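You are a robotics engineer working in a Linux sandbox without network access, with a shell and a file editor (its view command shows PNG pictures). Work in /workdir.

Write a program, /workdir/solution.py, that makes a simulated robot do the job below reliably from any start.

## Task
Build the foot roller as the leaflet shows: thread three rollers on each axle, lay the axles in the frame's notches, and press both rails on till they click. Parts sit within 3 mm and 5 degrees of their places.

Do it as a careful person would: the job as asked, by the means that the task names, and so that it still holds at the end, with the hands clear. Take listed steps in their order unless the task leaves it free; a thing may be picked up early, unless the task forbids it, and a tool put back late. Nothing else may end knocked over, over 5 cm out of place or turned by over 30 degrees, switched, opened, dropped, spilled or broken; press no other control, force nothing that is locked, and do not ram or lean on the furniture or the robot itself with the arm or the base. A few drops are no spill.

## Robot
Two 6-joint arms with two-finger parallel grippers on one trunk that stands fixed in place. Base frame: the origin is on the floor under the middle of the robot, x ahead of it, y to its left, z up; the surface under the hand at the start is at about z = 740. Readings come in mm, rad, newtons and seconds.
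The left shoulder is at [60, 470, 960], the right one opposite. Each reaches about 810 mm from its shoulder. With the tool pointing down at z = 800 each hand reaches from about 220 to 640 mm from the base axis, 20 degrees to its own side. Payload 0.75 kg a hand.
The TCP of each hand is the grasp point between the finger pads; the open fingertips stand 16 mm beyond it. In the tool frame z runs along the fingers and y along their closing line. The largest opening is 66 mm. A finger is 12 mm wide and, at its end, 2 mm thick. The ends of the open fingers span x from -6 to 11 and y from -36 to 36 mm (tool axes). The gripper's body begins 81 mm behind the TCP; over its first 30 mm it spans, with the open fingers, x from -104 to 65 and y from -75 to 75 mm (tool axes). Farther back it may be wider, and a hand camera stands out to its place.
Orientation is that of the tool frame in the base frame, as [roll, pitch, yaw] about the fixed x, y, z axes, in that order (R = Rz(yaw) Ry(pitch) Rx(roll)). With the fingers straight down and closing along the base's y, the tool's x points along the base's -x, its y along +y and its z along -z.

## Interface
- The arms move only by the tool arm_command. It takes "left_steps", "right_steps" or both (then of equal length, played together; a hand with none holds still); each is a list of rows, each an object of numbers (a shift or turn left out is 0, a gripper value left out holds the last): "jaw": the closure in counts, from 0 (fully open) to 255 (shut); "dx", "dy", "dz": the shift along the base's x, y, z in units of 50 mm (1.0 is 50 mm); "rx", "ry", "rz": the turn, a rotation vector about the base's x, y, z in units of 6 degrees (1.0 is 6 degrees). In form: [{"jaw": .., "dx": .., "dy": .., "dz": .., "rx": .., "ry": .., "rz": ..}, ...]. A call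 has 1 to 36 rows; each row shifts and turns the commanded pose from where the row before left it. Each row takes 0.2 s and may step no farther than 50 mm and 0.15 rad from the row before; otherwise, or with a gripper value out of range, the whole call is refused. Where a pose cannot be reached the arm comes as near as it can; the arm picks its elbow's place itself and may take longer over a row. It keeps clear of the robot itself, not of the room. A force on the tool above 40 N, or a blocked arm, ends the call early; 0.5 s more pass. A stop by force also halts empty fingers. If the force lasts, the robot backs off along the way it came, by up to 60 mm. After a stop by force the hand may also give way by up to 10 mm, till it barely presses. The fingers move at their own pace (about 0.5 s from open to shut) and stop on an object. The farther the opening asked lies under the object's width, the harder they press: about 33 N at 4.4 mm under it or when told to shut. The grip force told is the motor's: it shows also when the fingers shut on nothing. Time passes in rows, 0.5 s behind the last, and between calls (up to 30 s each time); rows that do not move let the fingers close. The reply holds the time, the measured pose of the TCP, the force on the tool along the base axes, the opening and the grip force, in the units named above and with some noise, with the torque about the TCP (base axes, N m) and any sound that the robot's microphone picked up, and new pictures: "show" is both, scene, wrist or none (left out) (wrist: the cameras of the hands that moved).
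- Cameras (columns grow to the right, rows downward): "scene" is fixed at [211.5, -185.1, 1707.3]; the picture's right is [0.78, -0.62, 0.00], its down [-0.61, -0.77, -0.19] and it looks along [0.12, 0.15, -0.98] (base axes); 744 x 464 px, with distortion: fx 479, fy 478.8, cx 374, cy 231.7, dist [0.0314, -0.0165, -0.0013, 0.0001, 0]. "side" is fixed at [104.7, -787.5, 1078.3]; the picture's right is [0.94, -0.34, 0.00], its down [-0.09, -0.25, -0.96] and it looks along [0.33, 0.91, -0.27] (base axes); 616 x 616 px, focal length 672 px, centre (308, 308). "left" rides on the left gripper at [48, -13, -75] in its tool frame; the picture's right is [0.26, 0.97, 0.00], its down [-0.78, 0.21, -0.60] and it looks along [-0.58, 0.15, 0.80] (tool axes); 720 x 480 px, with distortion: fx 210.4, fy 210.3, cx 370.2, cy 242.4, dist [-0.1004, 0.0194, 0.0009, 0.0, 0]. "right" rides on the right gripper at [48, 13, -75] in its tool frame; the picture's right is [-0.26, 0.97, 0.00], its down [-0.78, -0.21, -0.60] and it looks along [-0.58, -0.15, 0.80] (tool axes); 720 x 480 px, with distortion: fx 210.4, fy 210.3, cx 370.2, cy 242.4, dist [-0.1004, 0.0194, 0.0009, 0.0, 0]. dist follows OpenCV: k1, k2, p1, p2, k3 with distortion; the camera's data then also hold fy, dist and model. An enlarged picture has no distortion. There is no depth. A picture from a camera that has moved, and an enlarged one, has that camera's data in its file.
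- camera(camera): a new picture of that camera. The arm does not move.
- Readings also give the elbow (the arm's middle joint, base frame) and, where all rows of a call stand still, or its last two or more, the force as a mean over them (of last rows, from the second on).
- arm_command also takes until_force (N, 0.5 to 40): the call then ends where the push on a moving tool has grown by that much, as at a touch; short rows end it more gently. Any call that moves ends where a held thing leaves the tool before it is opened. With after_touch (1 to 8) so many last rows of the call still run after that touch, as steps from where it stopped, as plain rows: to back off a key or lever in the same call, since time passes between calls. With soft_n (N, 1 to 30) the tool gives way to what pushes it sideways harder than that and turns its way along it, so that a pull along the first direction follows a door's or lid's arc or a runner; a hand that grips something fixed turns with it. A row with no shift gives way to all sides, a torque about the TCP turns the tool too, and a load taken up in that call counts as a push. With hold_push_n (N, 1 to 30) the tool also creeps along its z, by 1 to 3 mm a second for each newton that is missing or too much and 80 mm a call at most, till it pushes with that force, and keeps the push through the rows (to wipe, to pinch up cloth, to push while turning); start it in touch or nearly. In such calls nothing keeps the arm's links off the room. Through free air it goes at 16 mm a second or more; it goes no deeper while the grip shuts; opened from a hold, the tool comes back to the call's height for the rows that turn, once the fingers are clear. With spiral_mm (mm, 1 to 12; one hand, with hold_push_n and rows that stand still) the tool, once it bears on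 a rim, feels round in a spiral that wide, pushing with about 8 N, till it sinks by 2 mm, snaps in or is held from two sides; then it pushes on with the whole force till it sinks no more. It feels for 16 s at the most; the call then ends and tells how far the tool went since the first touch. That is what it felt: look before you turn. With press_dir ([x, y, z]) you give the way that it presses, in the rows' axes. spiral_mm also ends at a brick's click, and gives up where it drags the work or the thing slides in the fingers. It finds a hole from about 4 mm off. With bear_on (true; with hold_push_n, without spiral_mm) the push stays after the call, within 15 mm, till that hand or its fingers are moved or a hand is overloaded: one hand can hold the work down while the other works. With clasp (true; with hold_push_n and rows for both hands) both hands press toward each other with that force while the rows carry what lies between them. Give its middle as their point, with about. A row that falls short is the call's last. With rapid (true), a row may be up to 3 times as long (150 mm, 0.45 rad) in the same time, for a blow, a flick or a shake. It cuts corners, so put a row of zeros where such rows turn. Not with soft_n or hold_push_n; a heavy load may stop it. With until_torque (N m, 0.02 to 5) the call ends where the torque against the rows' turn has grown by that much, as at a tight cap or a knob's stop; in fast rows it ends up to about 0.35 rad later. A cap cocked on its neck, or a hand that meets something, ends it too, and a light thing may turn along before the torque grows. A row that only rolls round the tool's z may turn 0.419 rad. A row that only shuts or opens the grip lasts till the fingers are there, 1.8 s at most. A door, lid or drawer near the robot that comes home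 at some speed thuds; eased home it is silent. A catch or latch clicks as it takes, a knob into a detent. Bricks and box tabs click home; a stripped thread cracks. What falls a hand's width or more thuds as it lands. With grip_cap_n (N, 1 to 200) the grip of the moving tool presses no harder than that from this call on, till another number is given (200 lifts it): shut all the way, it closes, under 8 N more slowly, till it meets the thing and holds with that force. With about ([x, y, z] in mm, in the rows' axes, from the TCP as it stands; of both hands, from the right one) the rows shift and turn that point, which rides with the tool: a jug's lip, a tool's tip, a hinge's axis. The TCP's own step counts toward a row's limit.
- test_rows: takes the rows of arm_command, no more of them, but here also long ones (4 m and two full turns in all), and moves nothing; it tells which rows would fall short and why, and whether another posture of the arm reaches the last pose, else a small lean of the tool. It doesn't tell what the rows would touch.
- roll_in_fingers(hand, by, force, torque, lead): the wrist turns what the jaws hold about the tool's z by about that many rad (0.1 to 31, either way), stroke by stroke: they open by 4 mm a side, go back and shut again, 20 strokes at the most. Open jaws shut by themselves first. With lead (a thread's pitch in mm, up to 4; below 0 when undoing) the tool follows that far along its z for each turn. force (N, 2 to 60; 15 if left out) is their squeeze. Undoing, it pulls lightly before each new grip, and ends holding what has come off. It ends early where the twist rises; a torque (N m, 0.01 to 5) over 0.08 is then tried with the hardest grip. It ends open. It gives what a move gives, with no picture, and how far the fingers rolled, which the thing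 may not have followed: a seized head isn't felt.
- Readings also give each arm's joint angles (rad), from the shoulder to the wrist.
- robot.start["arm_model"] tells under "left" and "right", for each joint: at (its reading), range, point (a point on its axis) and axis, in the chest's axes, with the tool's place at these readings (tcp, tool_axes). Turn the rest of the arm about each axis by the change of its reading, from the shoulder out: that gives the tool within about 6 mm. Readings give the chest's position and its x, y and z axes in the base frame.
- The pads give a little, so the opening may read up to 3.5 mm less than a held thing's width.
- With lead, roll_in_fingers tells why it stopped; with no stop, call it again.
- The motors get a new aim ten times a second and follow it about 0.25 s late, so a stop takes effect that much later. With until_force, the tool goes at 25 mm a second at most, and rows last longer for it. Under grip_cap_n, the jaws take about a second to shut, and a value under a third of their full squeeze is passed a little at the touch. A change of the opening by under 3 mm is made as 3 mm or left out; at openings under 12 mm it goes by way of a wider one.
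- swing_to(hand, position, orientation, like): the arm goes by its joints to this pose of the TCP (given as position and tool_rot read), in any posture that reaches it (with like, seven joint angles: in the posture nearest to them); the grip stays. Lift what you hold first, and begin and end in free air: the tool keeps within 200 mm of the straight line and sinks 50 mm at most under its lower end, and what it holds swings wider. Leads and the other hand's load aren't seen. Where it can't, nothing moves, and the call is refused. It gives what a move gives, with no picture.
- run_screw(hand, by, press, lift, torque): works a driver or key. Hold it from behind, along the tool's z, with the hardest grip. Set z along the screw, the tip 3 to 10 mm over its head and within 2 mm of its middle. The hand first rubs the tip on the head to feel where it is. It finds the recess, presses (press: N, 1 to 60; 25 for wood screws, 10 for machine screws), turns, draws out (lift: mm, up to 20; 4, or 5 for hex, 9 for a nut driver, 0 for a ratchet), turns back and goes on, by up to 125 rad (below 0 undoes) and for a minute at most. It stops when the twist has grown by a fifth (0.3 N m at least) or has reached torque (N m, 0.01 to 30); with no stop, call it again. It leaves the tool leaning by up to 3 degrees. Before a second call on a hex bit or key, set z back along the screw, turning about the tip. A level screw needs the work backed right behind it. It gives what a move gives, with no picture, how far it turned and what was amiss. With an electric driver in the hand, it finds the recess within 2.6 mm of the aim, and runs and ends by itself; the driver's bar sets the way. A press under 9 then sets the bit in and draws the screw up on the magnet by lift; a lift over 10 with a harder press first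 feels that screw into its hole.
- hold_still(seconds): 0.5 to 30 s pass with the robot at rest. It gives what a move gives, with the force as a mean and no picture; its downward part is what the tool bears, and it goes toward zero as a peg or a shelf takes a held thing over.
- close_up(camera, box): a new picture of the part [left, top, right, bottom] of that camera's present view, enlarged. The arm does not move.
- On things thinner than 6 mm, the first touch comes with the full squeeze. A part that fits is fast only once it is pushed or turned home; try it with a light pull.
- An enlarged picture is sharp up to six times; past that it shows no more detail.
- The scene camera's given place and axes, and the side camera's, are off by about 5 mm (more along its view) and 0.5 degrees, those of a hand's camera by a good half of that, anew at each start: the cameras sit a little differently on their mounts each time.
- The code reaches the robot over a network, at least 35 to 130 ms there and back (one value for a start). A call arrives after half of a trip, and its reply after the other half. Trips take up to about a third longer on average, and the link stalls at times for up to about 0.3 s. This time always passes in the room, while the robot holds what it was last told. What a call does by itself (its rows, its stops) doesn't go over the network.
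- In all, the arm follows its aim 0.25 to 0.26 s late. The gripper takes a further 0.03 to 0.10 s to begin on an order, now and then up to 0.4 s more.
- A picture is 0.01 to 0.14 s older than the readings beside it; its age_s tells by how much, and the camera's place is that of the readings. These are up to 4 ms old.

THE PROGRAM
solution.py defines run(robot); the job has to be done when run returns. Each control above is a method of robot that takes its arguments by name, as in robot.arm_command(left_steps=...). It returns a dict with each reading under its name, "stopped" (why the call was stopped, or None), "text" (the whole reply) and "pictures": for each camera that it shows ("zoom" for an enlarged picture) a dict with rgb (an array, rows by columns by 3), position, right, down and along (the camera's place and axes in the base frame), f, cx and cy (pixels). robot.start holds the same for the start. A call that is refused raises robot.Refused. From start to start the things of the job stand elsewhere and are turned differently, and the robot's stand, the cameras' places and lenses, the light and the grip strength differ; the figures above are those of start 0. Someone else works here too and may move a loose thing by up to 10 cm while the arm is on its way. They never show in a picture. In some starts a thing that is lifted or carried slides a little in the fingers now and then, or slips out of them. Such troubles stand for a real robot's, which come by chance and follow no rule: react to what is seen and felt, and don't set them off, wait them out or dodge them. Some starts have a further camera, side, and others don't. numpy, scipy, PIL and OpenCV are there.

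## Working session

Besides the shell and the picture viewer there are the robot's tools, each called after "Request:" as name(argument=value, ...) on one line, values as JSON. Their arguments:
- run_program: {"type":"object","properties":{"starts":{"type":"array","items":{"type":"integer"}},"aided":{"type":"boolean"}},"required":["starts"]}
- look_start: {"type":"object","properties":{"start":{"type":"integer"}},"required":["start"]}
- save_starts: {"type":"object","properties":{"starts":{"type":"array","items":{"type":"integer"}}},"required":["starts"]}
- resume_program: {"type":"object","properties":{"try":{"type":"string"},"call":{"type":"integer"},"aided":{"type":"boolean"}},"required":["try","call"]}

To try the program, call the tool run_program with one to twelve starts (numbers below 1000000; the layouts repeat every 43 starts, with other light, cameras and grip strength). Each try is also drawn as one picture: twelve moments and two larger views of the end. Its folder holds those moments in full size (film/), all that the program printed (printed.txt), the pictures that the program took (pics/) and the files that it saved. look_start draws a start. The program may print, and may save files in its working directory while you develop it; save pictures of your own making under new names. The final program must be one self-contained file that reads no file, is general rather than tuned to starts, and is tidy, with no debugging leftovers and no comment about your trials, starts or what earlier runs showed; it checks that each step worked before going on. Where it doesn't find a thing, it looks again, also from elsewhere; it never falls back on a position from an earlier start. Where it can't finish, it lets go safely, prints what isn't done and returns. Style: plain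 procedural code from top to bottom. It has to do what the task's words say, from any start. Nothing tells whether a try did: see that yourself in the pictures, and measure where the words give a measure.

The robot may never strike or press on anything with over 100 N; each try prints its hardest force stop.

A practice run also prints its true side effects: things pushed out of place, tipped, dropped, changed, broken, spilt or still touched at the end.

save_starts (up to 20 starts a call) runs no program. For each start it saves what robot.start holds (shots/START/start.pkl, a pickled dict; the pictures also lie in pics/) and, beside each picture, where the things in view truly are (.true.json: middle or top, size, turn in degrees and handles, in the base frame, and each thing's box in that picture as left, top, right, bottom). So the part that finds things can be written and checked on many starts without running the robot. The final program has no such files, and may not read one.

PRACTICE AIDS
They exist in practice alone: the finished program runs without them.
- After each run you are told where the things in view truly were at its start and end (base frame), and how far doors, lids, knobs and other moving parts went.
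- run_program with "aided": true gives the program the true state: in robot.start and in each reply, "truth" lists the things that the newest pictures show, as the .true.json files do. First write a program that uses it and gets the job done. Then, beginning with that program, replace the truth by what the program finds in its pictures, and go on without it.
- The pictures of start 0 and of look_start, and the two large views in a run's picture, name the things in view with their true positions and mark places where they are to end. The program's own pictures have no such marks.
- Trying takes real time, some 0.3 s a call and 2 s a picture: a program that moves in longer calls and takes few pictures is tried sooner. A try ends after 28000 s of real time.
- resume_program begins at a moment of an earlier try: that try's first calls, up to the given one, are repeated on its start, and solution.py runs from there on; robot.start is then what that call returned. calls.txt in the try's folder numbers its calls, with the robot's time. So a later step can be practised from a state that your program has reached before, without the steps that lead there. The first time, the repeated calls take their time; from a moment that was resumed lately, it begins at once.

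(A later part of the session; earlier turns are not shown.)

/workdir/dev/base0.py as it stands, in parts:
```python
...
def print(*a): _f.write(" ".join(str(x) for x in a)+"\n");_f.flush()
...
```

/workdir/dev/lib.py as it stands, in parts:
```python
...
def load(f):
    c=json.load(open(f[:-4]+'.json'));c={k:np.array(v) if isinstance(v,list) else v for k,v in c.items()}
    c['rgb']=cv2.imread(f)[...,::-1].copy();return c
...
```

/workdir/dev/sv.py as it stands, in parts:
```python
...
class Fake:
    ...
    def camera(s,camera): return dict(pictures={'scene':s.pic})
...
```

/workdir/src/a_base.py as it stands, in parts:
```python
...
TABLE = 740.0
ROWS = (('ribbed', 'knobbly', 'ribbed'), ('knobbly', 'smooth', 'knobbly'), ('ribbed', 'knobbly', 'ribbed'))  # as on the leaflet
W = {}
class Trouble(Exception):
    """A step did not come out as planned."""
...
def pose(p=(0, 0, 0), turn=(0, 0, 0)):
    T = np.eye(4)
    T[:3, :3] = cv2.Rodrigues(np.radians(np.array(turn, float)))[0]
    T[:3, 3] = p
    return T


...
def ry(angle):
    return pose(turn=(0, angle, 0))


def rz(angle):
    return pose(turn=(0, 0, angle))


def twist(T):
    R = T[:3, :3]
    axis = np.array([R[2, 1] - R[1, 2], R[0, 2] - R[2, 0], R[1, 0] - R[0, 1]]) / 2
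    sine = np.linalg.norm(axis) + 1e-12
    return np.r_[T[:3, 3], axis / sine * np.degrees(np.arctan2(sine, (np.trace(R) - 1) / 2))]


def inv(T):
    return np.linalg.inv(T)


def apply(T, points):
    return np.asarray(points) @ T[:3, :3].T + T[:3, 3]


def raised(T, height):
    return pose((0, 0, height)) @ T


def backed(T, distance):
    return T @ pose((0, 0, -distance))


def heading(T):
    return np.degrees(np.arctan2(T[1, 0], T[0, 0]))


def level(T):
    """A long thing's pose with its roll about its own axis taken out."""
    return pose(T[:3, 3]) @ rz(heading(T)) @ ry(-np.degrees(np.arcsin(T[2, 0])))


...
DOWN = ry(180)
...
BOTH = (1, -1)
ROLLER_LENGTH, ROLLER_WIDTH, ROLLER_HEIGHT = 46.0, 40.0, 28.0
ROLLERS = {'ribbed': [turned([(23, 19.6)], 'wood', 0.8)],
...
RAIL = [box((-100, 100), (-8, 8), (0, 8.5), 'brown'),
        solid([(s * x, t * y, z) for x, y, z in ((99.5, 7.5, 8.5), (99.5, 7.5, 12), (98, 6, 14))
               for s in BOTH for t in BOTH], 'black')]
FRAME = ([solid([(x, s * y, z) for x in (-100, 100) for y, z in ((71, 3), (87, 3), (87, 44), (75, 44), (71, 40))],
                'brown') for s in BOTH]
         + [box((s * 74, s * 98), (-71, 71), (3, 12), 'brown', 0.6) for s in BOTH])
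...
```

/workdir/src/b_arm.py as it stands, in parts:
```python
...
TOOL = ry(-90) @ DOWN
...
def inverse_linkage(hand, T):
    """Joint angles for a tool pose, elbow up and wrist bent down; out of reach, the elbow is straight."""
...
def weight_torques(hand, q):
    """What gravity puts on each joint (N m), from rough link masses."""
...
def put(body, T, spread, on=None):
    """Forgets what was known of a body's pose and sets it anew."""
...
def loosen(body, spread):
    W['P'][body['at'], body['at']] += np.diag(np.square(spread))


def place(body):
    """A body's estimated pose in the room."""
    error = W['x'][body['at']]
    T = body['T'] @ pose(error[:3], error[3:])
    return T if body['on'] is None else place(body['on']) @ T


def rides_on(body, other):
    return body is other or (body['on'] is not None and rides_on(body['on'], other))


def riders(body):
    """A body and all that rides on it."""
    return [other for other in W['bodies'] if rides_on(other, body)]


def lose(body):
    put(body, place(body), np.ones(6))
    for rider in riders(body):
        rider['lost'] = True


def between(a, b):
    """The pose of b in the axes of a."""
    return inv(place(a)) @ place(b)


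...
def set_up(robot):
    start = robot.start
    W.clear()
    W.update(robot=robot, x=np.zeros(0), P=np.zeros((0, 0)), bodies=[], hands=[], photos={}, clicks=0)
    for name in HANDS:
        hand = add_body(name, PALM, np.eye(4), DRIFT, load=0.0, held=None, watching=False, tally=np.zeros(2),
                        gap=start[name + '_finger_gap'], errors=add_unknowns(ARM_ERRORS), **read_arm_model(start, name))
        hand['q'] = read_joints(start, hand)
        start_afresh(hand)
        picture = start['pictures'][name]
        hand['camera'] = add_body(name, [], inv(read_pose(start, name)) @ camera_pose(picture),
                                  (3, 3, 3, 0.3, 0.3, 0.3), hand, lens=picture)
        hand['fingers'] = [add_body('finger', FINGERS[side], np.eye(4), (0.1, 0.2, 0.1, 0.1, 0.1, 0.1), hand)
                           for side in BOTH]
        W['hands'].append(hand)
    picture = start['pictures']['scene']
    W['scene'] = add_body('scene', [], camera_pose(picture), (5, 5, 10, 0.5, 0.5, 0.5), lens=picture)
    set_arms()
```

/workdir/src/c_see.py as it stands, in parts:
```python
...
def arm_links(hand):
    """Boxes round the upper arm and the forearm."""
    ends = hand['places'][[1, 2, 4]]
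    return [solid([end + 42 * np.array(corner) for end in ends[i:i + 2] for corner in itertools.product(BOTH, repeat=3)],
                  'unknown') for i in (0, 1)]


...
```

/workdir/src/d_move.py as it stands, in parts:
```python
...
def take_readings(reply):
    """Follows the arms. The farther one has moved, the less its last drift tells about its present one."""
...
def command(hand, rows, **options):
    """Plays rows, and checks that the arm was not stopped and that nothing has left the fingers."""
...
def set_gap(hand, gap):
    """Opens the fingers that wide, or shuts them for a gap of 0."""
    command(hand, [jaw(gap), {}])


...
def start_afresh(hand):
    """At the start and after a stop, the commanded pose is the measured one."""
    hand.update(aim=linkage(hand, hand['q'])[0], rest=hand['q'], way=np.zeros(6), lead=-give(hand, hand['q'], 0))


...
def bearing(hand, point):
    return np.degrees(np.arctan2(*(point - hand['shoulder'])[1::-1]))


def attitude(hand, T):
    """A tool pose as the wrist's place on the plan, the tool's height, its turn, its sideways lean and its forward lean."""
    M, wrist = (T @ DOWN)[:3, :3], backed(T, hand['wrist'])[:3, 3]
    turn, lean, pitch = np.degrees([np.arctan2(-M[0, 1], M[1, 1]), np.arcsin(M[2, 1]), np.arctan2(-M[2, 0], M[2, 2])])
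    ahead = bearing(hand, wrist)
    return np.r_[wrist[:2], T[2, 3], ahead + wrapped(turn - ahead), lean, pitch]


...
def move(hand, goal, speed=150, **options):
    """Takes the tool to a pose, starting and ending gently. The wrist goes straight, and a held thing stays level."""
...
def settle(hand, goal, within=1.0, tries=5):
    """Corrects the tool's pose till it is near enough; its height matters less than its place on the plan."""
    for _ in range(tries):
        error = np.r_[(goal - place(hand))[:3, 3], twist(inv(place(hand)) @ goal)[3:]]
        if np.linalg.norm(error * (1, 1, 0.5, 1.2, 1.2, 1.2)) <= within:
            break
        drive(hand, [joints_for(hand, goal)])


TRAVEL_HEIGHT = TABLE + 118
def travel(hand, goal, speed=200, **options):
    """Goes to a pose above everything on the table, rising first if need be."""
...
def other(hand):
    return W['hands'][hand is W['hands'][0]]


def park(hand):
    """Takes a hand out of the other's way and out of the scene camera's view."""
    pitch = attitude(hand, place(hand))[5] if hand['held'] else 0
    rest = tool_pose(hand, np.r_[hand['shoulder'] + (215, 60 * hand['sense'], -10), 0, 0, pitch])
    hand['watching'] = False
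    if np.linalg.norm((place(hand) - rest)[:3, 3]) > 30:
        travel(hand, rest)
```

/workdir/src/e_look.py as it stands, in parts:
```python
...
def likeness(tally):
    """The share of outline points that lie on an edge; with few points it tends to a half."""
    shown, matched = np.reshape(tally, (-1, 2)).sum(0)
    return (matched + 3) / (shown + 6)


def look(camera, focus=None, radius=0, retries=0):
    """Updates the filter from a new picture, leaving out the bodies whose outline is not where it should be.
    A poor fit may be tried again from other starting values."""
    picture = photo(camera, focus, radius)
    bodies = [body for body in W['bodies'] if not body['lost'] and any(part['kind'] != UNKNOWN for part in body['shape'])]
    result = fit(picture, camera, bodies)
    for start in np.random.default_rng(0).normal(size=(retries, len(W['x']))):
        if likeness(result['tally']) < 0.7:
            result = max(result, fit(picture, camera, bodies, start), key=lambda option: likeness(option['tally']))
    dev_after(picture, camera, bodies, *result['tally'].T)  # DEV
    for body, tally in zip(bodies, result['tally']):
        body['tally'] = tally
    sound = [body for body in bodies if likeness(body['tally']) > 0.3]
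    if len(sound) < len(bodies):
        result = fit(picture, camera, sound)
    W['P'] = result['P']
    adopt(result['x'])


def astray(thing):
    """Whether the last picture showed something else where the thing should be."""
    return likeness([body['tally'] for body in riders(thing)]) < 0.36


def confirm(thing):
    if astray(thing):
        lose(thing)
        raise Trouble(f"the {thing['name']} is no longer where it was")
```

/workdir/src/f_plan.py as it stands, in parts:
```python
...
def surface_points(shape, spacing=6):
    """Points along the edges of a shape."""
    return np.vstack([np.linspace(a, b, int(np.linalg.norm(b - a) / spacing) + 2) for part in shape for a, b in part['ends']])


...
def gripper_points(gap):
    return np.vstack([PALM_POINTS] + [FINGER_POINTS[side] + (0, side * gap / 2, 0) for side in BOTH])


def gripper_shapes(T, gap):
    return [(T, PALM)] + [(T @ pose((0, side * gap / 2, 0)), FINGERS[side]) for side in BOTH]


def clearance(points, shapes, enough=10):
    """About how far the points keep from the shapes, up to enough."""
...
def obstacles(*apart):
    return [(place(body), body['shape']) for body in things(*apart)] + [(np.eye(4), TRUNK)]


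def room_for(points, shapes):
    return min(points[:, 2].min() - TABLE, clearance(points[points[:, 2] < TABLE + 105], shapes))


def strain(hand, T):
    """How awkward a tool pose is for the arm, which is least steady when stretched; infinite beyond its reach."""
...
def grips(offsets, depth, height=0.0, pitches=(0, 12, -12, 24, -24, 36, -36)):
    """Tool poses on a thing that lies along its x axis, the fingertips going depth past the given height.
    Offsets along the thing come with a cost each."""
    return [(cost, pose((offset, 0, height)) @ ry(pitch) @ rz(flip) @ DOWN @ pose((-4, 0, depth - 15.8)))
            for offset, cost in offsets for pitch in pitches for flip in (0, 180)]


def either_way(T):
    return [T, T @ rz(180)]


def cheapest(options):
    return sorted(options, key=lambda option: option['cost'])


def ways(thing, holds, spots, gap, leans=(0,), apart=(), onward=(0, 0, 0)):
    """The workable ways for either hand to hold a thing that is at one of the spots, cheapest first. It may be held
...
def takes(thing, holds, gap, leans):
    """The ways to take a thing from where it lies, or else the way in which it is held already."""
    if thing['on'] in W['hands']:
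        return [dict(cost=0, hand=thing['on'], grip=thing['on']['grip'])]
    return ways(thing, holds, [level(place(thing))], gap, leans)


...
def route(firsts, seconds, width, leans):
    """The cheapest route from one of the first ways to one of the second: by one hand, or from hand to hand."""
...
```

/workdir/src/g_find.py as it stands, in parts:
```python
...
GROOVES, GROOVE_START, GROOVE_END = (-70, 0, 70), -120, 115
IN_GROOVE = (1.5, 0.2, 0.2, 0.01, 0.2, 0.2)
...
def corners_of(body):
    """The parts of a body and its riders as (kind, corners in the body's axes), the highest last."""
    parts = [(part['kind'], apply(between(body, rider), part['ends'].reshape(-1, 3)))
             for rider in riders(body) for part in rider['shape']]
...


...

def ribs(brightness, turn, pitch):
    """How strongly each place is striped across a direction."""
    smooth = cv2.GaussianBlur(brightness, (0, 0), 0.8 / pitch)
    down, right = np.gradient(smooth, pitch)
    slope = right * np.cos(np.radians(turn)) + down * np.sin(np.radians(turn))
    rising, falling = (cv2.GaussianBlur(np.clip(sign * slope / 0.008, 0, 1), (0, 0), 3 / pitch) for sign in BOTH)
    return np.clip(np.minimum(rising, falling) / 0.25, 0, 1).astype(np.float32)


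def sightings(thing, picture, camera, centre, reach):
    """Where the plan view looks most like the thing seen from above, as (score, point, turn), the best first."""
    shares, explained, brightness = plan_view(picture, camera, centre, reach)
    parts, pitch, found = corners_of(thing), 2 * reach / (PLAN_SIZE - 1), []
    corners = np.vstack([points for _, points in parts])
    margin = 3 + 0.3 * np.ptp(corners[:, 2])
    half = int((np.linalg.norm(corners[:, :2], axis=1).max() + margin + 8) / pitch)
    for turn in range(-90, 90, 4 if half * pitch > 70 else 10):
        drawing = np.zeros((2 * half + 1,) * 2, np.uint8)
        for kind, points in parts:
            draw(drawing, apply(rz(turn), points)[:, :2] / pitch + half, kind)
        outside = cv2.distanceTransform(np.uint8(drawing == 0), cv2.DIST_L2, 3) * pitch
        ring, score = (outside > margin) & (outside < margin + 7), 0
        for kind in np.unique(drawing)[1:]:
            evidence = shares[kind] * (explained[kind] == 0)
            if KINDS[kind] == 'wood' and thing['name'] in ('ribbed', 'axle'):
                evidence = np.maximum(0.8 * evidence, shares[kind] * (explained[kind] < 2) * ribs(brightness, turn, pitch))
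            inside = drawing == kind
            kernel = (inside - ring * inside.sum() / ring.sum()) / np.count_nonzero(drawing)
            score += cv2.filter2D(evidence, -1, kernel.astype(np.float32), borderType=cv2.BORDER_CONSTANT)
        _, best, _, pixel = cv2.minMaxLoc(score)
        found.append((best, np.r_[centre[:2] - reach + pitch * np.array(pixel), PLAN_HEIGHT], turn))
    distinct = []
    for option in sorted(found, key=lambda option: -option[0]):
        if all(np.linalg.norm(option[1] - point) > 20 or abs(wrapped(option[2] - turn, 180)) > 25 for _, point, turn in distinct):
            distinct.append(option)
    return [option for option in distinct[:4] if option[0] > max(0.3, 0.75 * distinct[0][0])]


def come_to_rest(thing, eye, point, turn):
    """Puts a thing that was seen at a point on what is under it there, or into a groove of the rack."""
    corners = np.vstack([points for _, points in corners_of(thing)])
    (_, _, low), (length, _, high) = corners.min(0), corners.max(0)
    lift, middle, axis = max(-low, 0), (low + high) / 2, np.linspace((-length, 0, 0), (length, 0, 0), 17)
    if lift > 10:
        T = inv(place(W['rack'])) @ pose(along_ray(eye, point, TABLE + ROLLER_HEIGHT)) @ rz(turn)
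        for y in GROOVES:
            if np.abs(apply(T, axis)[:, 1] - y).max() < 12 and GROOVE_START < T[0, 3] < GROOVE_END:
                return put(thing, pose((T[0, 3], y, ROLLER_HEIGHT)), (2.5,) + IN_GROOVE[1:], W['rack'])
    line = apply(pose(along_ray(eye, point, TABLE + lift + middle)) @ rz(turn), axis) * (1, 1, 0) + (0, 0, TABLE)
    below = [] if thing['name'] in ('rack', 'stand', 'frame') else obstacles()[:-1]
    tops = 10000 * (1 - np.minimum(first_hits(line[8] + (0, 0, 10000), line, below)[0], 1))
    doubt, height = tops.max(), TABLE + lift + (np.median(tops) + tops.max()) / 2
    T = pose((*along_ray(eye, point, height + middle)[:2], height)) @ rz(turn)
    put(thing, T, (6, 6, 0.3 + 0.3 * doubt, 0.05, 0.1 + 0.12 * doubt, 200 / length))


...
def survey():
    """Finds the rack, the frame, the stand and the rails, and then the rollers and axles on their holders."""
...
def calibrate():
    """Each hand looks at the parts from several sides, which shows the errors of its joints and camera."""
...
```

View /tmp/rb.png

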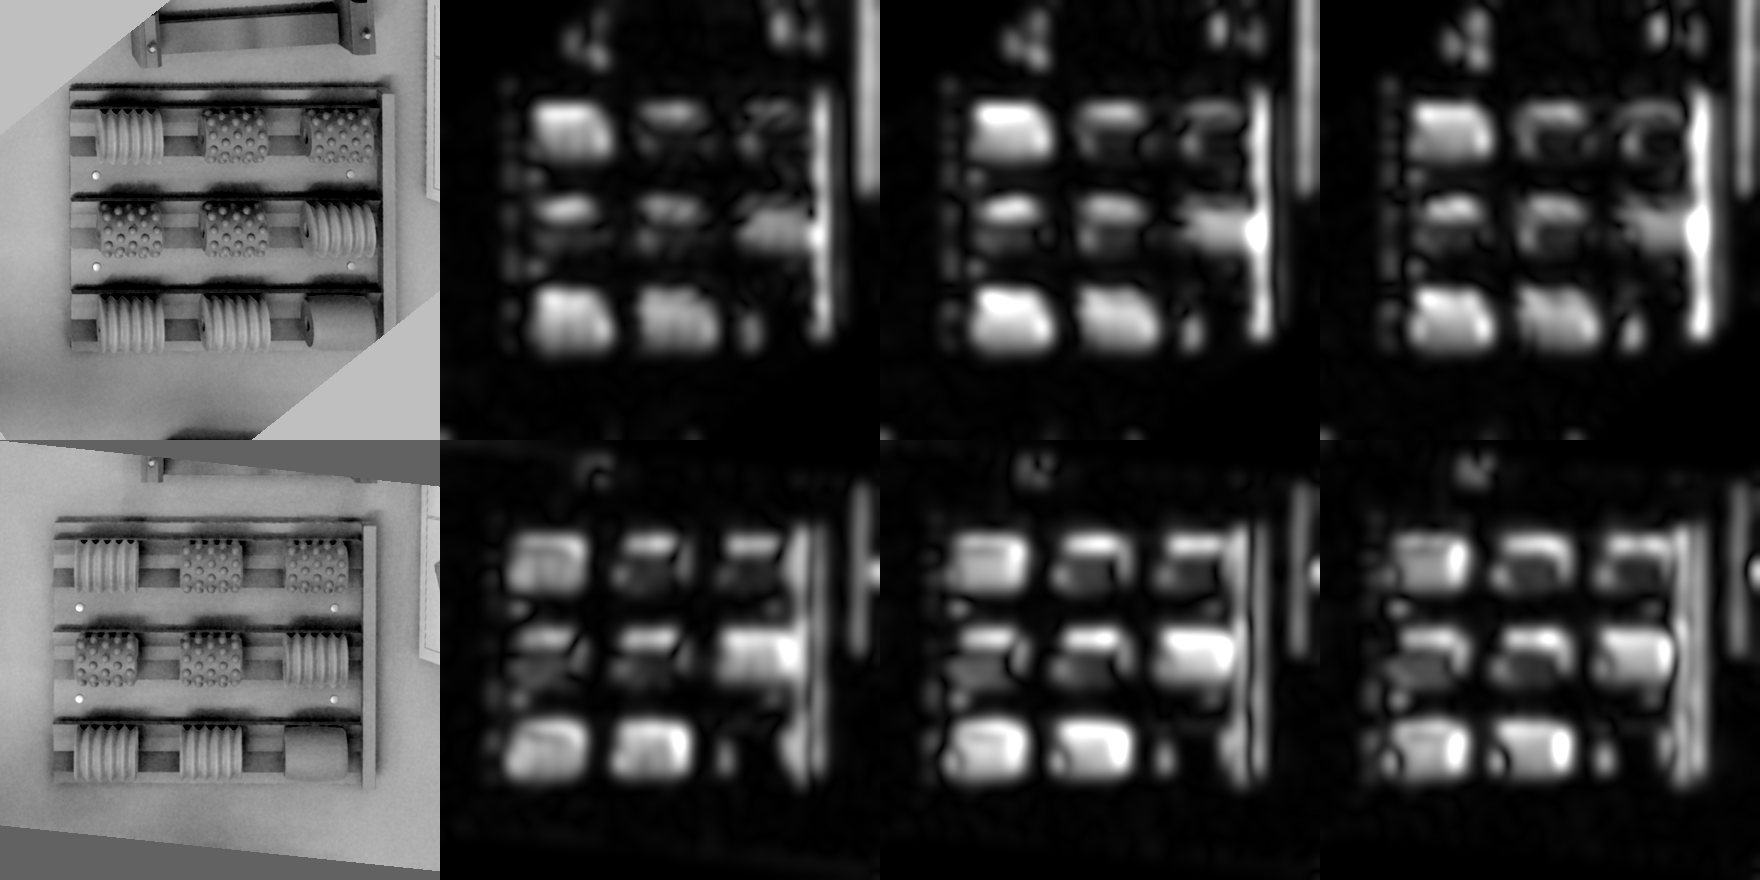

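```bash
cd /workdir && python3 - <<'E'
import re
p='src/g_find.py';s=open(p).read()
a=s.index('def ribs(');b=s.index('def sightings(')
s=s[:a]+'''def ribs(brightness, turn, pitch):
    """How clearly each place has the stripes of a ribbed roller that lies in this direction."""
    rows, columns = np.indices(brightness.shape) * pitch
    phase = 2 * np.pi / RIB_PITCH * (columns * np.cos(np.radians(turn)) + rows * np.sin(np.radians(turn)))
    relief = np.tanh((brightness - cv2.GaussianBlur(brightness, (0, 0), 2.5 / pitch)) / 0.008)
    strength = np.hypot(*(cv2.GaussianBlur(np.float32(relief * wave(phase)), (0, 0), 5 / pitch) for wave in (np.sin, np.cos)))
    return np.clip((strength - 0.1) / 0.2, 0, 1)


'''+s[b:]
s=s.replace("            if np.abs(apply(T, axis)[:, 1] - y).max() < 12 and","            if abs(T[1, 3] - y) + abs(T[1, 0]) * (length - ROLLER_LENGTH / 2) < 12 and")
open(p,'w').write(s)
p='src/a_base.py';s=open(p).read()
s=s.replace("ROLLER_LENGTH, ROLLER_WIDTH, ROLLER_HEIGHT = 46.0, 40.0, 28.0","ROLLER_LENGTH, ROLLER_WIDTH, ROLLER_HEIGHT, RIB_PITCH = 46.0, 40.0, 28.0, 8.8")
open(p,'w').write(s)
p='src/e_look.py';s=open(p).read()
s=s.replace("        if likeness(result['tally']) < 0.7:\n","        if min(map(likeness, result['tally'])) < 0.42:\n")
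s=s.replace("""def confirm(thing):
    if astray(thing):""","""def confirm(thing):
    if astray(thing) and thing['on'] not in W['hands']:""")
open(p,'w').write(s)
p='src/d_move.py';s=open(p).read()
s=s.replace("""    for _ in range(tries):
        error = np.r_[(goal - place(hand))[:3, 3], twist(inv(place(hand)) @ goal)[3:]]
        if np.linalg.norm(error * (1, 1, 0.5, 1.2, 1.2, 1.2)) <= within:
            break
""","""    for number in range(tries):
        error = np.r_[(goal - place(hand))[:3, 3], twist(inv(place(hand)) @ goal)[3:]]
        if np.linalg.norm(error * (1, 1, 0.5, 1.2, 1.2, 1.2)) <= within:
            break
        if number > 1 and np.linalg.norm(error[:3]) > 7:
            raise Trouble(f"something is in the way of the {hand['name']} hand")
""")
open(p,'w').write(s)
E
cat > src/h_act.py <<'E'


# ---------------------------------------------------------------- handling things

def take_post(hand, T):
    """Brings the free hand's camera to where it sees a thing with this pose from the side."""
    busy, point, options = other(hand), T[:3, 3], []
    blockers = (gripper_shapes(place(busy), 60) + gripper_shapes(raised(place(busy), -55), 60)
                + [(np.eye(4), arm_links(busy))])
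    for side, height, distance in itertools.product(range(-75, 76, 25), (22, 32, 45), (220, 290, 370, 460)):
        sight = rz(bearing(hand, point) + side) @ ry(height)
        post = pose(point) @ sight @ pose((-distance, 0, 0)) @ ry(20) @ TOOL @ pose(-hand['camera']['T'][:3, 3])
        cost = strain(hand, post) + distance / 200 + height / 40 + 3 * (sight[:3, 0] @ T[:3, 0]) ** 2
        options.append(dict(cost=cost, post=post))
    for option in cheapest(options) * (hand['held'] is None):
        points = apply(option['post'], gripper_points(66))
        if option['cost'] < np.inf and points[:, 2].min() > TABLE + 75 and clearance(points, blockers, 50) >= 50:
            log('  post', attitude(hand, option['post']), '%.1f' % option['cost'])  # DEV
            travel(hand, option['post'], gap=66)
            hand['watching'] = True
            return


def look_round(hand, thing, retries=0):
    """Looks at a thing with the watching hand, from above and with this hand."""
    if other(hand)['watching']:
        look(other(hand)['camera'], place(thing)[:3, 3], 90, retries)
    look(W['scene'], place(thing)[:3, 3], 130, retries)
    look(hand['camera'], retries=retries)


def look_at_held(hand, slide=2):
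    """Finds the held thing anew, as it may have slid between the pads, and its rollers along it."""
    thing = hand['held']
    for spread, retries in ((slide, 0), (6, 8)):
        loosen(thing, (spread, 0, spread, 0, spread, 0))
        for rider in riders(thing):
            loosen(rider, (spread / 3, 0, 0, 0, 0, 0))
        look_round(hand, thing, retries)
        dev_truth(thing)  # DEV
        if not astray(thing):
            return


def in_hand(hand, T):
    """The tool pose that gives the held thing this pose."""
    return T @ inv(between(hand, hand['held']))


def grasp(hand, thing, side, grip):
    """Goes in by stages, looking at each, and shuts the fingers on the thing, from the side that is given as a roll."""
    for distance, within in ((24, 1.5), (0, 1.0)):
        look(hand['camera'])
        confirm(thing)
        spot = level(place(thing)) @ side
        move(hand, backed(spot @ grip, distance), 80)
        settle(hand, backed(spot @ grip, distance), within)
    miss, opening = (grip @ between(hand, thing))[:3, 3], hand['gap']
    set_gap(hand, 0)
    log('  grasp', hand['name'], thing['name'], 'miss', miss, 'gap', hand['gap'])  # DEV
    if abs(hand['gap'] + 1.2 - thing['width']) > 3.5:
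        if thing['on'] not in W['hands']:
            lose(thing)
        set_gap(hand, opening)
        raise Trouble(f"the {thing['name']} did not come between the fingers")
    put(thing, inv(grip) @ pose(miss * (1, 0, 1)), (2, 0.4, 1.5, 0.05, 1.5, 0.7), hand)
    hand.update(held=thing, grip=grip, load=thing['load'])


def let_go(hand, gap, distance=50):
    """Opens the fingers and draws the hand back."""
    hand.update(held=None, load=0.0)
    set_gap(hand, gap)
    move(hand, backed(place(hand), distance), 100)


def take_hold(thing, way):
    hand, side = way['hand'], inv(level(place(thing))) @ way['spot']
    park(other(hand))
    travel(hand, backed(way['spot'] @ way['grip'], 60), gap=way['gap'])
    loosen(thing, (1, 0.3, 0.1, 0, 0, 0.3) if thing['on'] else (1.5, 1.5, 0.3, 0, 0.2, 1))
    grasp(hand, thing, side, way['grip'])


def hand_over(thing, plan):
    """Passes the held thing on in the air. Its poses for the two hands differ only by a roll."""
    giver, taker, grip = plan['take']['hand'], plan['put']['hand'], plan['put']['grip']
    gap = thing['width'] + 22
    park(taker)
    travel(giver, in_hand(giver, plan['given']), 120)
    look_at_held(giver)
    settle(giver, in_hand(giver, plan['given']), 3)
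    side = inv(level(place(thing))) @ place(thing) @ inv(plan['given']) @ plan['taken']
    travel(taker, backed(level(place(thing)) @ side @ grip, 140), gap=gap)
    move(taker, backed(level(place(thing)) @ side @ grip, 70))
    loosen(thing, (1, 0, 1, 0, 1, 0))
    grasp(taker, thing, side, grip)
    let_go(giver, gap, 70)
    look(giver['camera'])
    move(giver, backed(place(giver), 60))
    park(giver)


def fetch(thing, plan):
    """Gets a thing into the hand that is to put it down."""
    if plan['cost'] == np.inf:
        raise Trouble(f"the {thing['name']} cannot be brought to its place")
    dev_plan(thing, plan)  # DEV
    hand = plan['take']['hand']
    if hand['held'] is None:
        take_hold(thing, plan['take'])
        W['cleared'].append(level(place(thing)))
        move(hand, raised(place(hand), 55), 80)
    if 'given' in plan:
        hand_over(thing, plan)
    park(other(plan['put']['hand']))
    return plan['put']['hand']


def bring_over(hand, goal, watched=True):
    """Carries the held thing to above goal(), its pose to be."""
    travel(hand, in_hand(hand, raised(goal(), 55)), 150)
    if watched:
        take_post(other(hand), goal())
    look_at_held(hand)


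def hover(hand, goal, height):
    """Holds the thing that high over goal(), looks and corrects."""
    move(hand, in_hand(hand, raised(goal(), height)), 80)
    settle(hand, in_hand(hand, raised(goal(), height)), 1.5)
    look_at_held(hand, 0.7)
    settle(hand, in_hand(hand, raised(goal(), height)), 0.8)
    log('  over', height, twist(inv(raised(goal(), height)) @ place(hand['held'])))  # DEV


def stand_back():
    """Draws the empty hands out of whatever they are in, and parks both."""
    for hand in sorted(W['hands'], key=lambda hand: hand['held'] is not None):
        if hand['held'] is None and place(hand)[2, 3] < TRAVEL_HEIGHT + 40 and not hand['watching']:
            move(hand, backed(place(hand), 50), 80)
        park(hand)


def set_down(hand):
    """Lowers a held thing till it touches, at a place from which something was taken, and lets go of it."""
    thing = hand['held']
    spots = [spot for T in W['cleared'] for spot in either_way(raised(T, 12))]
    options = ways(thing, [(0, hand['grip'])], spots, thing['width'] + 10, (0, 25, -25))
    points, shapes = np.vstack([points for _, points in corners_of(thing)]), obstacles()
    for way in options:
        if way['hand'] is hand and room_for(apply(way['spot'], points), shapes) > 2:
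            travel(hand, in_hand(hand, way['spot']), 120)
            break
    take_readings(W['robot'].arm_command(**{hand['name'] + '_steps': [{'dz': -0.15}] * 36}, until_force=8))
    start_afresh(hand)
    put(thing, place(thing), np.ones(6))
    let_go(hand, thing['width'] + 10)
E
cat > src/i_job.py <<'E'


# ---------------------------------------------------------------- threading

ON_AXLE = (1, 0.2, 0.2, 0.01, 0.2, 0.2)
HALF_AXLE = 80
FROM_ABOVE = (0, 12, -12, 24, -24, 36, -36)
FROM_SIDES = (25, -25, 38, -38, 50, -50, 62, -62)
ROLLER_GRIPS = grips([(0, 0)], 8)
AXLE_GRIPS = grips([(0, 0), (28, 0), (-28, 0)], 7) + grips([(0, 2), (28, 2), (-28, 2)], 3, pitches=(0,))
PUSHING = [(cost, ry(pitch) @ DOWN @ pose((2.9, 0, -9.8))) for pitch, cost in ((-20, 0), (-32, 0.3), (-10, 1), (0, 3))]


def in_groove(x, y):
    return place(W['rack']) @ pose((x, y, ROLLER_HEIGHT))


def along_rack(body):
    return between(W['rack'], body)[0, 3]


def lies_in(body, y):
    return body['on'] is W['rack'] and abs(body['T'][1, 3] - y) < 10


def rollers_in(y):
    """The loose rollers in a groove, from its closed end to its open one."""
    return sorted((roller for roller in W['rollers'] if lies_in(roller, y)), key=along_rack, reverse=True)


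def push_along(y, start, end, pushed):
    """Pushes along a groove with the shut fingertips. Gives the hand and how far they got."""
    options = ways(None, PUSHING, [in_groove(start, y)], 0, apart=pushed, onward=(in_groove(end, y) - in_groove(start, y))[:3, 3])
    if not options:
        raise Trouble('the groove is out of reach')
    hand, tip = options[0]['hand'], options[0]['grip']
    park(other(hand))
    travel(hand, raised(in_groove(start - 11, y) @ tip, 35), gap=0)
    look(hand['camera'])
    for body in pushed:
        confirm(body)
    move(hand, in_groove(start - 11, y) @ tip, 60)
    settle(hand, in_groove(start - 11, y) @ tip, 1.2)
    for x in (end - 6, end - 2, end):
        move(hand, in_groove(x, y) @ tip, 50)
        log('  push', x, twist(inv(in_groove(x, y)) @ place(hand) @ inv(tip)))  # DEV
    reached = (between(W['rack'], hand) @ inv(tip))[0, 3]
    move(hand, in_groove(reached - 10, y) @ tip, 60)
    move(hand, raised(place(hand), 45), 100, gap=54)
    return hand, reached


def close_up_row(y, until):
    """Pushes the rollers of a groove together towards its closed end, till the nearest one's face is at until."""
    row = rollers_in(y)
    if row and along_rack(row[-1]) - ROLLER_LENGTH / 2 < until - 4:
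        hand, face = push_along(y, along_rack(row[-1]) - ROLLER_LENGTH / 2, until, row)
        for number, roller in enumerate(reversed(row)):
            x = max(along_rack(roller), face + (number + 0.5) * ROLLER_LENGTH)
            put(roller, pose((x, y, ROLLER_HEIGHT)), IN_GROOVE, W['rack'])
        look(hand['camera'])
        dev_truth(*row)  # DEV
        for roller in row:
            confirm(roller)
        if face < until - 4:
            raise Trouble('the rollers did not close up')


def kept(y, row):
    """Those rollers of a groove that make the far part of a row."""
    found = []
    for roller in rollers_in(y):
        if len(found) < len(row) and roller['name'] == row[len(found)]:
            found.append(roller)
    return found


def rows_to_build():
    """Which row is to be made in which groove, so that the fewest rollers have to be moved."""
    rows = list(ROWS)
    for axle in W['axles']:
        if axle['row']:
            rows.remove(axle['row'])
    free = [y for y in GROOVES if not any(lies_in(axle, y) for axle in W['axles'])]
    options = [dict(zip(grooves, rows)) for grooves in itertools.permutations(free, len(rows))]
    return max(options, key=lambda option: sum(len(kept(y, row)) for y, row in option.items()))


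def move_roller(y, spares):
    """Puts one of the spare rollers into a groove, in front of those that are there."""
    close_up_row(y, GROOVE_START + ROLLER_LENGTH + 11)
    x = min([GROOVE_END - 32] + [along_rack(roller) - ROLLER_LENGTH - 10 for roller in rollers_in(y)])
    plan = cheapest(dict(route(takes(roller, ROLLER_GRIPS, 54, FROM_ABOVE), ways(roller, ROLLER_GRIPS, either_way(in_groove(x, y)), 54),
                               ROLLER_WIDTH, FROM_SIDES), roller=roller) for roller in spares)[0]
    roller, hand = plan['roller'], fetch(plan['roller'], plan)
    side = inv(in_groove(x, y)) @ plan['put']['spot']

    def goal():
        return in_groove(x, y) @ side

    bring_over(hand, goal, watched=False)
    hover(hand, goal, 12)
    move(hand, in_hand(hand, raised(goal(), 0.5)), 60)
    put(roller, pose((along_rack(roller), y, ROLLER_HEIGHT)), IN_GROOVE, W['rack'])
    let_go(hand, 54)
    look(hand['camera'])
    dev_truth(roller)  # DEV
    confirm(roller)


def skewer(y):
    """Runs a bare axle into the row of rollers in a groove, as far as the fingers can follow."""
    row = rollers_in(y)
    face = GROOVE_END - len(row) * ROLLER_LENGTH
    close_up_row(y, face)
    start = face - HALF_AXLE - 8
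    axle = min((axle for axle in W['axles'] if not axle['row']),
               key=lambda axle: (axle['on'] not in W['hands'], np.linalg.norm(between(W['rack'], axle)[:3, 3])))
    puts = []
    for way in ways(axle, AXLE_GRIPS, either_way(in_groove(start, y)), 24, apart=row, onward=105 * place(W['rack'])[:3, 0]):
        T = inv(in_groove(start, y)) @ way['spot'] @ way['grip']
        if T[0, 3] < -15 and T[0, 2] > -0.25:
            puts.append(way)
    plan = route(takes(axle, AXLE_GRIPS, 26, (0, 15, -15)) or takes(axle, AXLE_GRIPS, 15, FROM_ABOVE), puts, axle['width'], FROM_SIDES)
    hand = fetch(axle, plan)
    side = inv(in_groove(start, y)) @ plan['put']['spot']

    def goal(x=start):
        return in_groove(x, y) @ side

    bring_over(hand, goal)
    for roller in row:
        confirm(roller)
    hover(hand, goal, 0)
    try:
        for x in np.linspace(start, face - 15 + along_rack(axle) - along_rack(hand), 8)[1:]:
            move(hand, in_hand(hand, goal(x)), 50)
            log('  x %.0f' % x, twist(inv(goal(x)) @ place(axle)), hand['force'])  # DEV
            if along_rack(axle) < x - 7:
                raise Trouble('the axle missed a bore')
    except Trouble:
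        if hand['held']:
            move(hand, in_hand(hand, goal(start - 8)), 50)
        for roller in row:
            lose(roller)
        raise
    put(axle, pose((along_rack(axle), y, ROLLER_HEIGHT)), (3, 0.3, 0.3, 0.01, 0.2, 0.2), W['rack'])
    let_go(hand, 24)
    look(hand['camera'])
    dev_truth(axle, *row)  # DEV


def push_through(axle):
    """Pushes an axle on through its rollers till both ends stand out alike."""
    y = axle['T'][1, 3]
    row = rollers_in(y)
    middle = GROOVE_END - len(row) * ROLLER_LENGTH / 2
    hand, tail = push_along(y, along_rack(axle) - HALF_AXLE, middle - HALF_AXLE, row + [axle])
    put(axle, pose((tail + HALF_AXLE, y, ROLLER_HEIGHT)), IN_GROOVE, W['rack'])
    look(hand['camera'])
    dev_truth(axle, *row)  # DEV
    if along_rack(axle) < middle - 3.5:
        raise Trouble('the axle did not go right through')
    for roller in row:
        put(roller, pose((along_rack(roller) - along_rack(axle), 0, 0)), ON_AXLE, axle)
    axle.update(row=tuple(roller['name'] for roller in row), width=ROLLER_WIDTH, load=0.16)


def thread_axles():
    """Lines the rollers up in the rack's grooves in the rows of the leaflet, and runs an axle through each row."""
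    while not all(axle['row'] for axle in W['axles']):
        dev_ckpt('thread')  # DEV
        begun = [axle for axle in W['axles'] if axle['on'] is W['rack'] and not axle['row']]
        if begun:
            push_through(begun[0])
            continue
        rows = rows_to_build()
        wanted = {y: row[len(kept(y, row))] for y, row in rows.items() if len(kept(y, row)) < len(row)}
        if not wanted:
            skewer(min(rows))
            continue
        staying = [roller for y, row in rows.items() for roller in kept(y, row)]
        spares = [roller for roller in W['rollers'] if roller not in staying and roller['on'] not in W['axles']]
        spares = [roller for roller in spares if roller['on'] in W['hands'] and roller['name'] in wanted.values()] or spares
        y = min((y for y in wanted if any(roller['name'] == wanted[y] for roller in spares)), key=lambda y: len(rollers_in(y)))
        move_roller(y, [roller for roller in spares if roller['name'] == wanted[y]])


# ---------------------------------------------------------------- filling the frame

NOTCHES, NOTCH_HEIGHT = (-55, 0, 55), 39
WALL_MIDDLE, WALL_HEIGHT, RAIL_HEIGHT = 79, 44, 14
NUDGED = (1, 1, 0, 0, 0, 0.5)
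SET_GRIPS = ROLLER_GRIPS + grips([(-34, 1.5), (34, 1.5), (-46, 2), (46, 2)], 8)
RAIL_GRIPS = grips([(0, 0), (27.5, 0), (-27.5, 0), (55, 0.7), (-55, 0.7), (85, 1.5), (-85, 1.5)], 8, RAIL_HEIGHT)
PRESSING = [(abs(np.cos(np.radians(turn))) / 2 + pitch / 30, rz(turn) @ ry(pitch) @ DOWN @ pose((-4, 0, -15.8)))
            for turn in range(0, 360, 30) for pitch in (0, 12, 24, 36)]
PRESSING += [(cost, T @ rz(180)) for cost, T in PRESSING]


def in_notch(x):
    return place(W['frame']) @ pose((x, 0, NOTCH_HEIGHT)) @ rz(90)


def on_wall(side):
    return place(W['frame']) @ pose((0, side * WALL_MIDDLE, WALL_HEIGHT))


def sits(thing, T):
    """Whether both ends of a long thing are where they belong at this pose."""
    ends = np.abs(apply(inv(level(T)) @ place(thing), [(-75, 0, 0), (75, 0, 0)]))
    log('  sits', apply(inv(level(T)) @ place(thing), [(-75, 0, 0), (75, 0, 0)]))  # DEV
    return (np.abs(ends - (75, 0, 0)) < (4, 3.5, 5)).all()


def remoteness(T):
    return min(np.linalg.norm((T[:3, 3] - hand['shoulder'])[:2]) for hand in W['hands'])


def draw_frame_near(spots):
    """Slides the frame towards the robot, as far as there is room, if these spots on it are nearly out of reach."""
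    frame, farthest = W['frame'], max(map(remoteness, spots))
    rim, shapes = apply(place(frame), surface_points(FRAME)), obstacles(frame)
    rails = [(place(rail), RAIL) for rail in W['rails'] if rail['on'] is None]
    options = [dict(cost=max(farthest - 12, 603), shift=None)]
    for turn in range(120, 241, 15):
        for distance in range(5, 100, 5):
            shift = apply(rz(turn), (distance, 0, 0))
            if clearance(rim + shift, shapes) < min(clearance(rim, shapes) - 0.5, 8) or clearance(rim + shift, rails, 24) < 24:
                break
            options.append(dict(cost=max(590, *(remoteness(pose(shift) @ T) for T in spots)) + distance / 8, shift=shift))
    shift = cheapest(options)[0]['shift']
    if farthest < 615 or shift is None or any(hand['held'] for hand in W['hands']):
        return
    holds = [(cost, pose((0, side * WALL_MIDDLE, WALL_HEIGHT - (0 if rail_on(side) else RAIL_HEIGHT + 4))) @ T)
             for side in BOTH for cost, T in RAIL_GRIPS]
    for way in ways(None, holds, [level(place(frame))], 28, onward=shift)[:1]:
        hand = way['hand']
        log('DRAG', shift, farthest, way['cost'])  # DEV
        take_hold(frame, way)
        try:
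            move(hand, pose(shift) @ place(hand), 40)
        finally:
            put(frame, pose((*place(frame)[:2, 3], TABLE)) @ rz(heading(place(frame))), (3, 3, 0.3, 0.1, 0.1, 2))
            let_go(hand, 28)
        look_round(hand, frame)
        dev_truth(frame)  # DEV
        confirm(frame)


def seat(thing, plan, spot, gap):
    """Brings a thing to spot(), its place on the frame. Where an end stays up, it is lifted and aimed anew."""
    hand, frame = fetch(thing, plan), W['frame']
    side = inv(spot()) @ plan['put']['spot']

    def goal():
        return spot() @ side

    loosen(frame, NUDGED)
    bring_over(hand, goal)
    confirm(frame)
    hover(hand, goal, 30)
    confirm(frame)
    for tries_left in (3, 2, 1, 0):
        hover(hand, goal, 13)
        for height in (7, 3, 0):
            move(hand, in_hand(hand, raised(goal(), height)), 40)
            log('  down', height, twist(inv(goal()) @ place(thing)), hand['force'])  # DEV
        loosen(frame, NUDGED)
        look_at_held(hand)
        if sits(thing, spot()):
            break
        if not tries_left:
            raise Trouble(f"the {thing['name']} does not go into its place")
    put(thing, between(frame, thing), (1, 1, 2, 0.5, 1, 0.5), frame)
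    let_go(hand, gap)
    check_seat(hand, thing, spot)


def check_seat(hand, thing, spot):
    loosen(W['frame'], NUDGED)
    look_round(hand, thing)
    dev_truth(*riders(thing), W['frame'])  # DEV
    if astray(thing) or not sits(thing, spot()):
        lose(thing)
        raise Trouble(f"the {thing['name']} does not sit in its place")


def lay_axles():
    """Lays the axles in the notches, beginning with the one that is farthest from the hand at the rack."""
    shoulder = min((hand['shoulder'] for hand in W['hands']), key=lambda point: np.linalg.norm(point - place(W['rack'])[:3, 3]))
    for x, row in sorted(zip(NOTCHES, ROWS), key=lambda notch: -np.linalg.norm(in_notch(notch[0])[:3, 3] - shoulder)):
        laid = [axle for axle in W['axles'] if axle['on'] is W['frame']]
        if any(abs(axle['T'][0, 3] - x) < 20 for axle in laid):
            continue
        dev_ckpt('lay')  # DEV
        if not laid:
            draw_frame_near([in_notch(x) for x in NOTCHES])
        axle = min((axle for axle in W['axles'] if axle['row'] == row and axle not in laid),
                   key=lambda axle: (axle['on'] not in W['hands'], axle['on'] is W['rack']))
        puts = ways(axle, SET_GRIPS, either_way(in_notch(x)), 48, FROM_ABOVE)
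        seat(axle, route(takes(axle, SET_GRIPS, 52, FROM_ABOVE), puts, ROLLER_WIDTH, FROM_SIDES), lambda: in_notch(x), 48)


def rail_on(side):
    return next((rail for rail in W['rails'] if rail['on'] is W['frame'] and rail['T'][1, 3] * side > 0), None)


def press(rail, side):
    """Presses on a rail with the shut fingertips, harder and harder, till it clicks."""
    point = pose(((0, 0, 40, -40)[rail['presses']], 0, RAIL_HEIGHT + 5))
    options = ways(rail, PRESSING, [on_wall(side) @ point], 0)
    if not options:
        raise Trouble('the rail is out of reach')
    hand, tip = options[0]['hand'], options[0]['grip']
    park(other(hand))
    travel(hand, raised(on_wall(side) @ point @ tip, 25), gap=0)
    loosen(W['frame'], NUDGED)
    look_round(hand, rail)
    confirm(W['frame'])
    above = raised(on_wall(side) @ point @ tip, 2)
    move(hand, above, 60)
    settle(hand, above)
    rail['presses'] += 1
    try:
        for force in (14, 22, 30, 30):
            if W['clicks'] == rail['clicks']:
                command(hand, [{}] * 12, hold_push_n=force, press_dir=[0, 0, -1])
                log('  press', force, (inv(on_wall(side)) @ place(hand) @ inv(tip))[:3, 3], hand['force'])  # DEV
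    finally:
        rail['home'] = W['clicks'] > rail['clicks']
        for _ in range(8):
            if place(hand)[2, 3] < above[2, 3] + 25:
                command(hand, [{'dz': 0.25}] * 2 + [{}])
        start_afresh(hand)
    dev_truth(rail, W['frame'])  # DEV
    if not rail['home']:
        loosen(rail, (1, 1, 2, 0.5, 1, 0.5))
        check_seat(hand, rail, lambda: on_wall(side))
        if rail['presses'] == 4:
            lose(rail)
        raise Trouble('the rail has not clicked')


def fit_rails():
    """Sets a rail on the pins of each wall, the nearer wall first, and presses it home."""
    for side in sorted(BOTH, key=lambda side: on_wall(side)[0, 3]):
        dev_ckpt('rail')  # DEV
        if not rail_on(side):
            draw_frame_near([on_wall(side)])
            rail = min((rail for rail in W['rails'] if rail['on'] is not W['frame']),
                       key=lambda rail: (rail['on'] not in W['hands'], np.linalg.norm(between(W['frame'], rail)[:3, 3])))
            firsts = takes(rail, RAIL_GRIPS, 34, (0,)) or takes(rail, RAIL_GRIPS, 26, (0, 10, -10, 20, -20))
            rail.update(home=False, presses=0, clicks=W['clicks'])
            seat(rail, route(firsts, ways(rail, RAIL_GRIPS, either_way(on_wall(side)), 25), rail['width'], (0,)),
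                 lambda: on_wall(side), 25)
        if not rail_on(side)['home']:
            press(rail_on(side), side)


# ---------------------------------------------------------------- the job

def report():
    axles, rails = W.get('axles', []), W.get('rails', [])
    print('Not done:', len(ROWS) - sum(bool(axle['row']) for axle in axles), 'axles to thread,',
          len(ROWS) - sum(axle['on'] is W['frame'] for axle in axles), 'axles to lay,',
          len(BOTH) - sum(rail['on'] is W['frame'] and rail['home'] for rail in rails), 'rails to press on.')


def run(robot):
    set_up(robot)
    work()  # DEV


def work():  # DEV
    for _ in range(20):
        try:
            stand_back()
            survey()
            calibrate()
            thread_axles()
            lay_axles()
            fit_rails()
            stand_back()
            print('The foot roller is built.')
            return
        except Exception as trouble:
            print('Trouble:', trouble)
            dev_trouble(trouble)  # DEV
    report()
    for hand in W['hands']:
        try:
            if hand['held']:
                set_down(hand)
            park(hand)
        except Exception as trouble:
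            print('Trouble:', trouble)
E
sed -i "s/photos={}, clicks=0)/photos={}, clicks=0, cleared=[])/" src/b_arm.py
cat > dev/hooks.py <<'E'


# ---- dev hooks
import pickle, time, traceback, copy
np.set_printoptions(precision=1, suppress=True, linewidth=200)
_out = open('out.txt', 'w')
DEV = dict(n=0, calls=0, truth=[], save=True, drives=[], troubles=0, max_troubles=7, aided=False, t0=time.process_time())
def log(*a):
    _out.write('%3d ' % DEV['calls'] + ' '.join(' '.join(str(x).split()) for x in a) + '\n'); _out.flush()
class Spy:
    def __init__(s, robot):
        s.robot = robot; s.start = robot.start; s.Refused = robot.Refused; DEV['aided'] = 'truth' in robot.start
    def __getattr__(s, k):
        def f(**a):
            r = getattr(s.robot, k)(**a); DEV['calls'] += 1; DEV['truth'] = r.get('truth') or []
            if r.get('stopped'): log('STOP', r['stopped'])
            if r.get('heard'): log('HEARD', r['heard'])
            return r
        return f
def dev_draw(picture, name):
    o, m, e, z = W['last']; s = 1.5
    im = cv2.resize(cv2.convertScaleAbs(picture['rgb'][..., ::-1], alpha=1.3), None, fx=s, fy=s, interpolation=cv2.INTER_CUBIC)
    for u, h in zip(o['pixels'], m): cv2.circle(im, tuple(int(v) for v in ((u + .5) * s - .5) * 16), 18, (0, 255, 0) if h else (0, 0, 255), -1, cv2.LINE_AA, 4)
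    cv2.imwrite(name, im, [1, 80])
def dev_after(picture, camera, bodies, shown, matched):
    DEV['n'] += 1
    log('  look', DEV['n'], camera['name'], 'f%d' % picture['f'], ' '.join('%s%s:%d/%d' % ('*' * any(rides_on(b, h) for h in W['hands']), b['name'][:3], m, s) for b, s, m in zip(bodies, shown, matched) if s > 0))
    if DEV['save'] and shown.sum(): dev_draw(picture, 'look%03d.jpg' % DEV['n'])
def dev_search(thing, camera, reach, options):
    log('  search', thing['name'], camera['name'], reach, ' '.join('%.2f/%.2f@%s' % (o['score'], o['match'], np.r_[o['T'][:3, 3], heading(o['T'])].round()) for o in options))
def dev_errors(hand):
    log('errors', hand['name'], np.degrees(W['x'][hand['errors']][:6]), 1e3 * W['x'][hand['errors']][6:10], W['x'][hand['errors']][10:], W['x'][hand['camera']['at']])
TRUE_NAME = {'frame': 'roller frame', 'rail': 'keeper rail', 'axle': 'roller axle', 'ribbed': 'ribbed roller', 'knobbly': 'knobbly roller', 'smooth': 'smooth roller'}
def dev_truth(*bodies):
    if not DEV['aided']: return
    if not DEV['truth']: W['robot'].camera(camera='scene')
    for b in bodies:
        T = place(b); p = apply(T, (0, 0, {'frame': 26, 'rail': 7}.get(b['name'], 0)))
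        c = [t for t in DEV['truth'] if t['name'] == TRUE_NAME[b['name']]]
        if c:
            t = min(c, key=lambda t: np.linalg.norm(t['centre'] - p))
            log('  TRUE', b['name'], t['centre'], t['yaw'], t['tilt'], 'est-true', p - t['centre'], 'hd %.1f pitch %.1f' % (heading(T), np.degrees(np.arcsin(T[2, 0]))))
        else: log('  TRUE', b['name'], 'not in view', p)
def dev_plan(thing, plan):
    d = lambda w, T: str(w['hand']['name']) + str(attitude(w['hand'], T @ w['grip']).round()) + ' off %.0f' % (w['grip'] @ [4, 0, 8, 1])[0]
    log('PLAN', thing['name'], 'cost %.1f' % plan['cost'], 'take', d(plan['take'], plan['take'].get('spot', place(thing))), 'put', d(plan['put'], plan['put']['spot']), *(('give', d(plan['take'], plan['given']), d(plan['put'], plan['taken'])) if 'given' in plan else ()))
def dev_held(reply): pass
def dev_drive(hand, path, T, way, rows):
    DEV['drives'].append(dict(n=DEV['calls'] + 1, hand=hand['name'], q0=hand['q'], aim0=inverse_linkage(hand, hand['aim']), path=np.array(path), aim=inverse_linkage(hand, T), way=way, rows=rows, load=hand['load'], tau=weight_torques(hand, path[-1])))
def dev_driven(hand):
    DEV['drives'][-1].update(q=hand['q'], force=hand['force'])
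def dev_ckpt(name):
    log('CKPT', name, 'cpu %.0f' % (time.process_time() - DEV['t0']))
    if not DEV.get('shown'):
        DEV['shown'] = 1; dev_truth(*[b for b in W['bodies'] if b['name'] in TRUE_NAME])
    pickle.dump(({k: ({} if k == 'photos' else v) for k, v in W.items() if k not in ('robot', 'last')}, DEV['calls'], DEV['n']), open('ck_%s_%d.pkl' % (name, DEV['calls']), 'wb'))
def dev_resume(robot, path):
    w, DEV['calls'], DEV['n'] = pickle.load(open(path, 'rb')); W.clear(); W.update(w, robot=robot)
class Enough(BaseException): pass
def dev_trouble(trouble):
    log('TROUBLE', trouble, '|', ' < '.join(f.name for f in traceback.extract_tb(trouble.__traceback__)[:0:-1]))
    if not isinstance(trouble, Trouble): log(traceback.format_exc())
    dev_ckpt('trouble'); DEV['troubles'] += 1
    if DEV['troubles'] >= DEV['max_troubles']: raise Enough()
def main(robot):
    set_up(robot); work()
def run(robot):
    try: main(Spy(robot))
    except Enough: print('enough')
    except Exception: log(traceback.format_exc()); print(traceback.format_exc()[-300:])
    log('END cpu %.0f' % (time.process_time() - DEV['t0']))
    pickle.dump(DEV['drives'], open('drives.pkl', 'wb'))
E
echo "" > dev/none.py; python3 build.py dev/none.py
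```

```text
1657 lines
```

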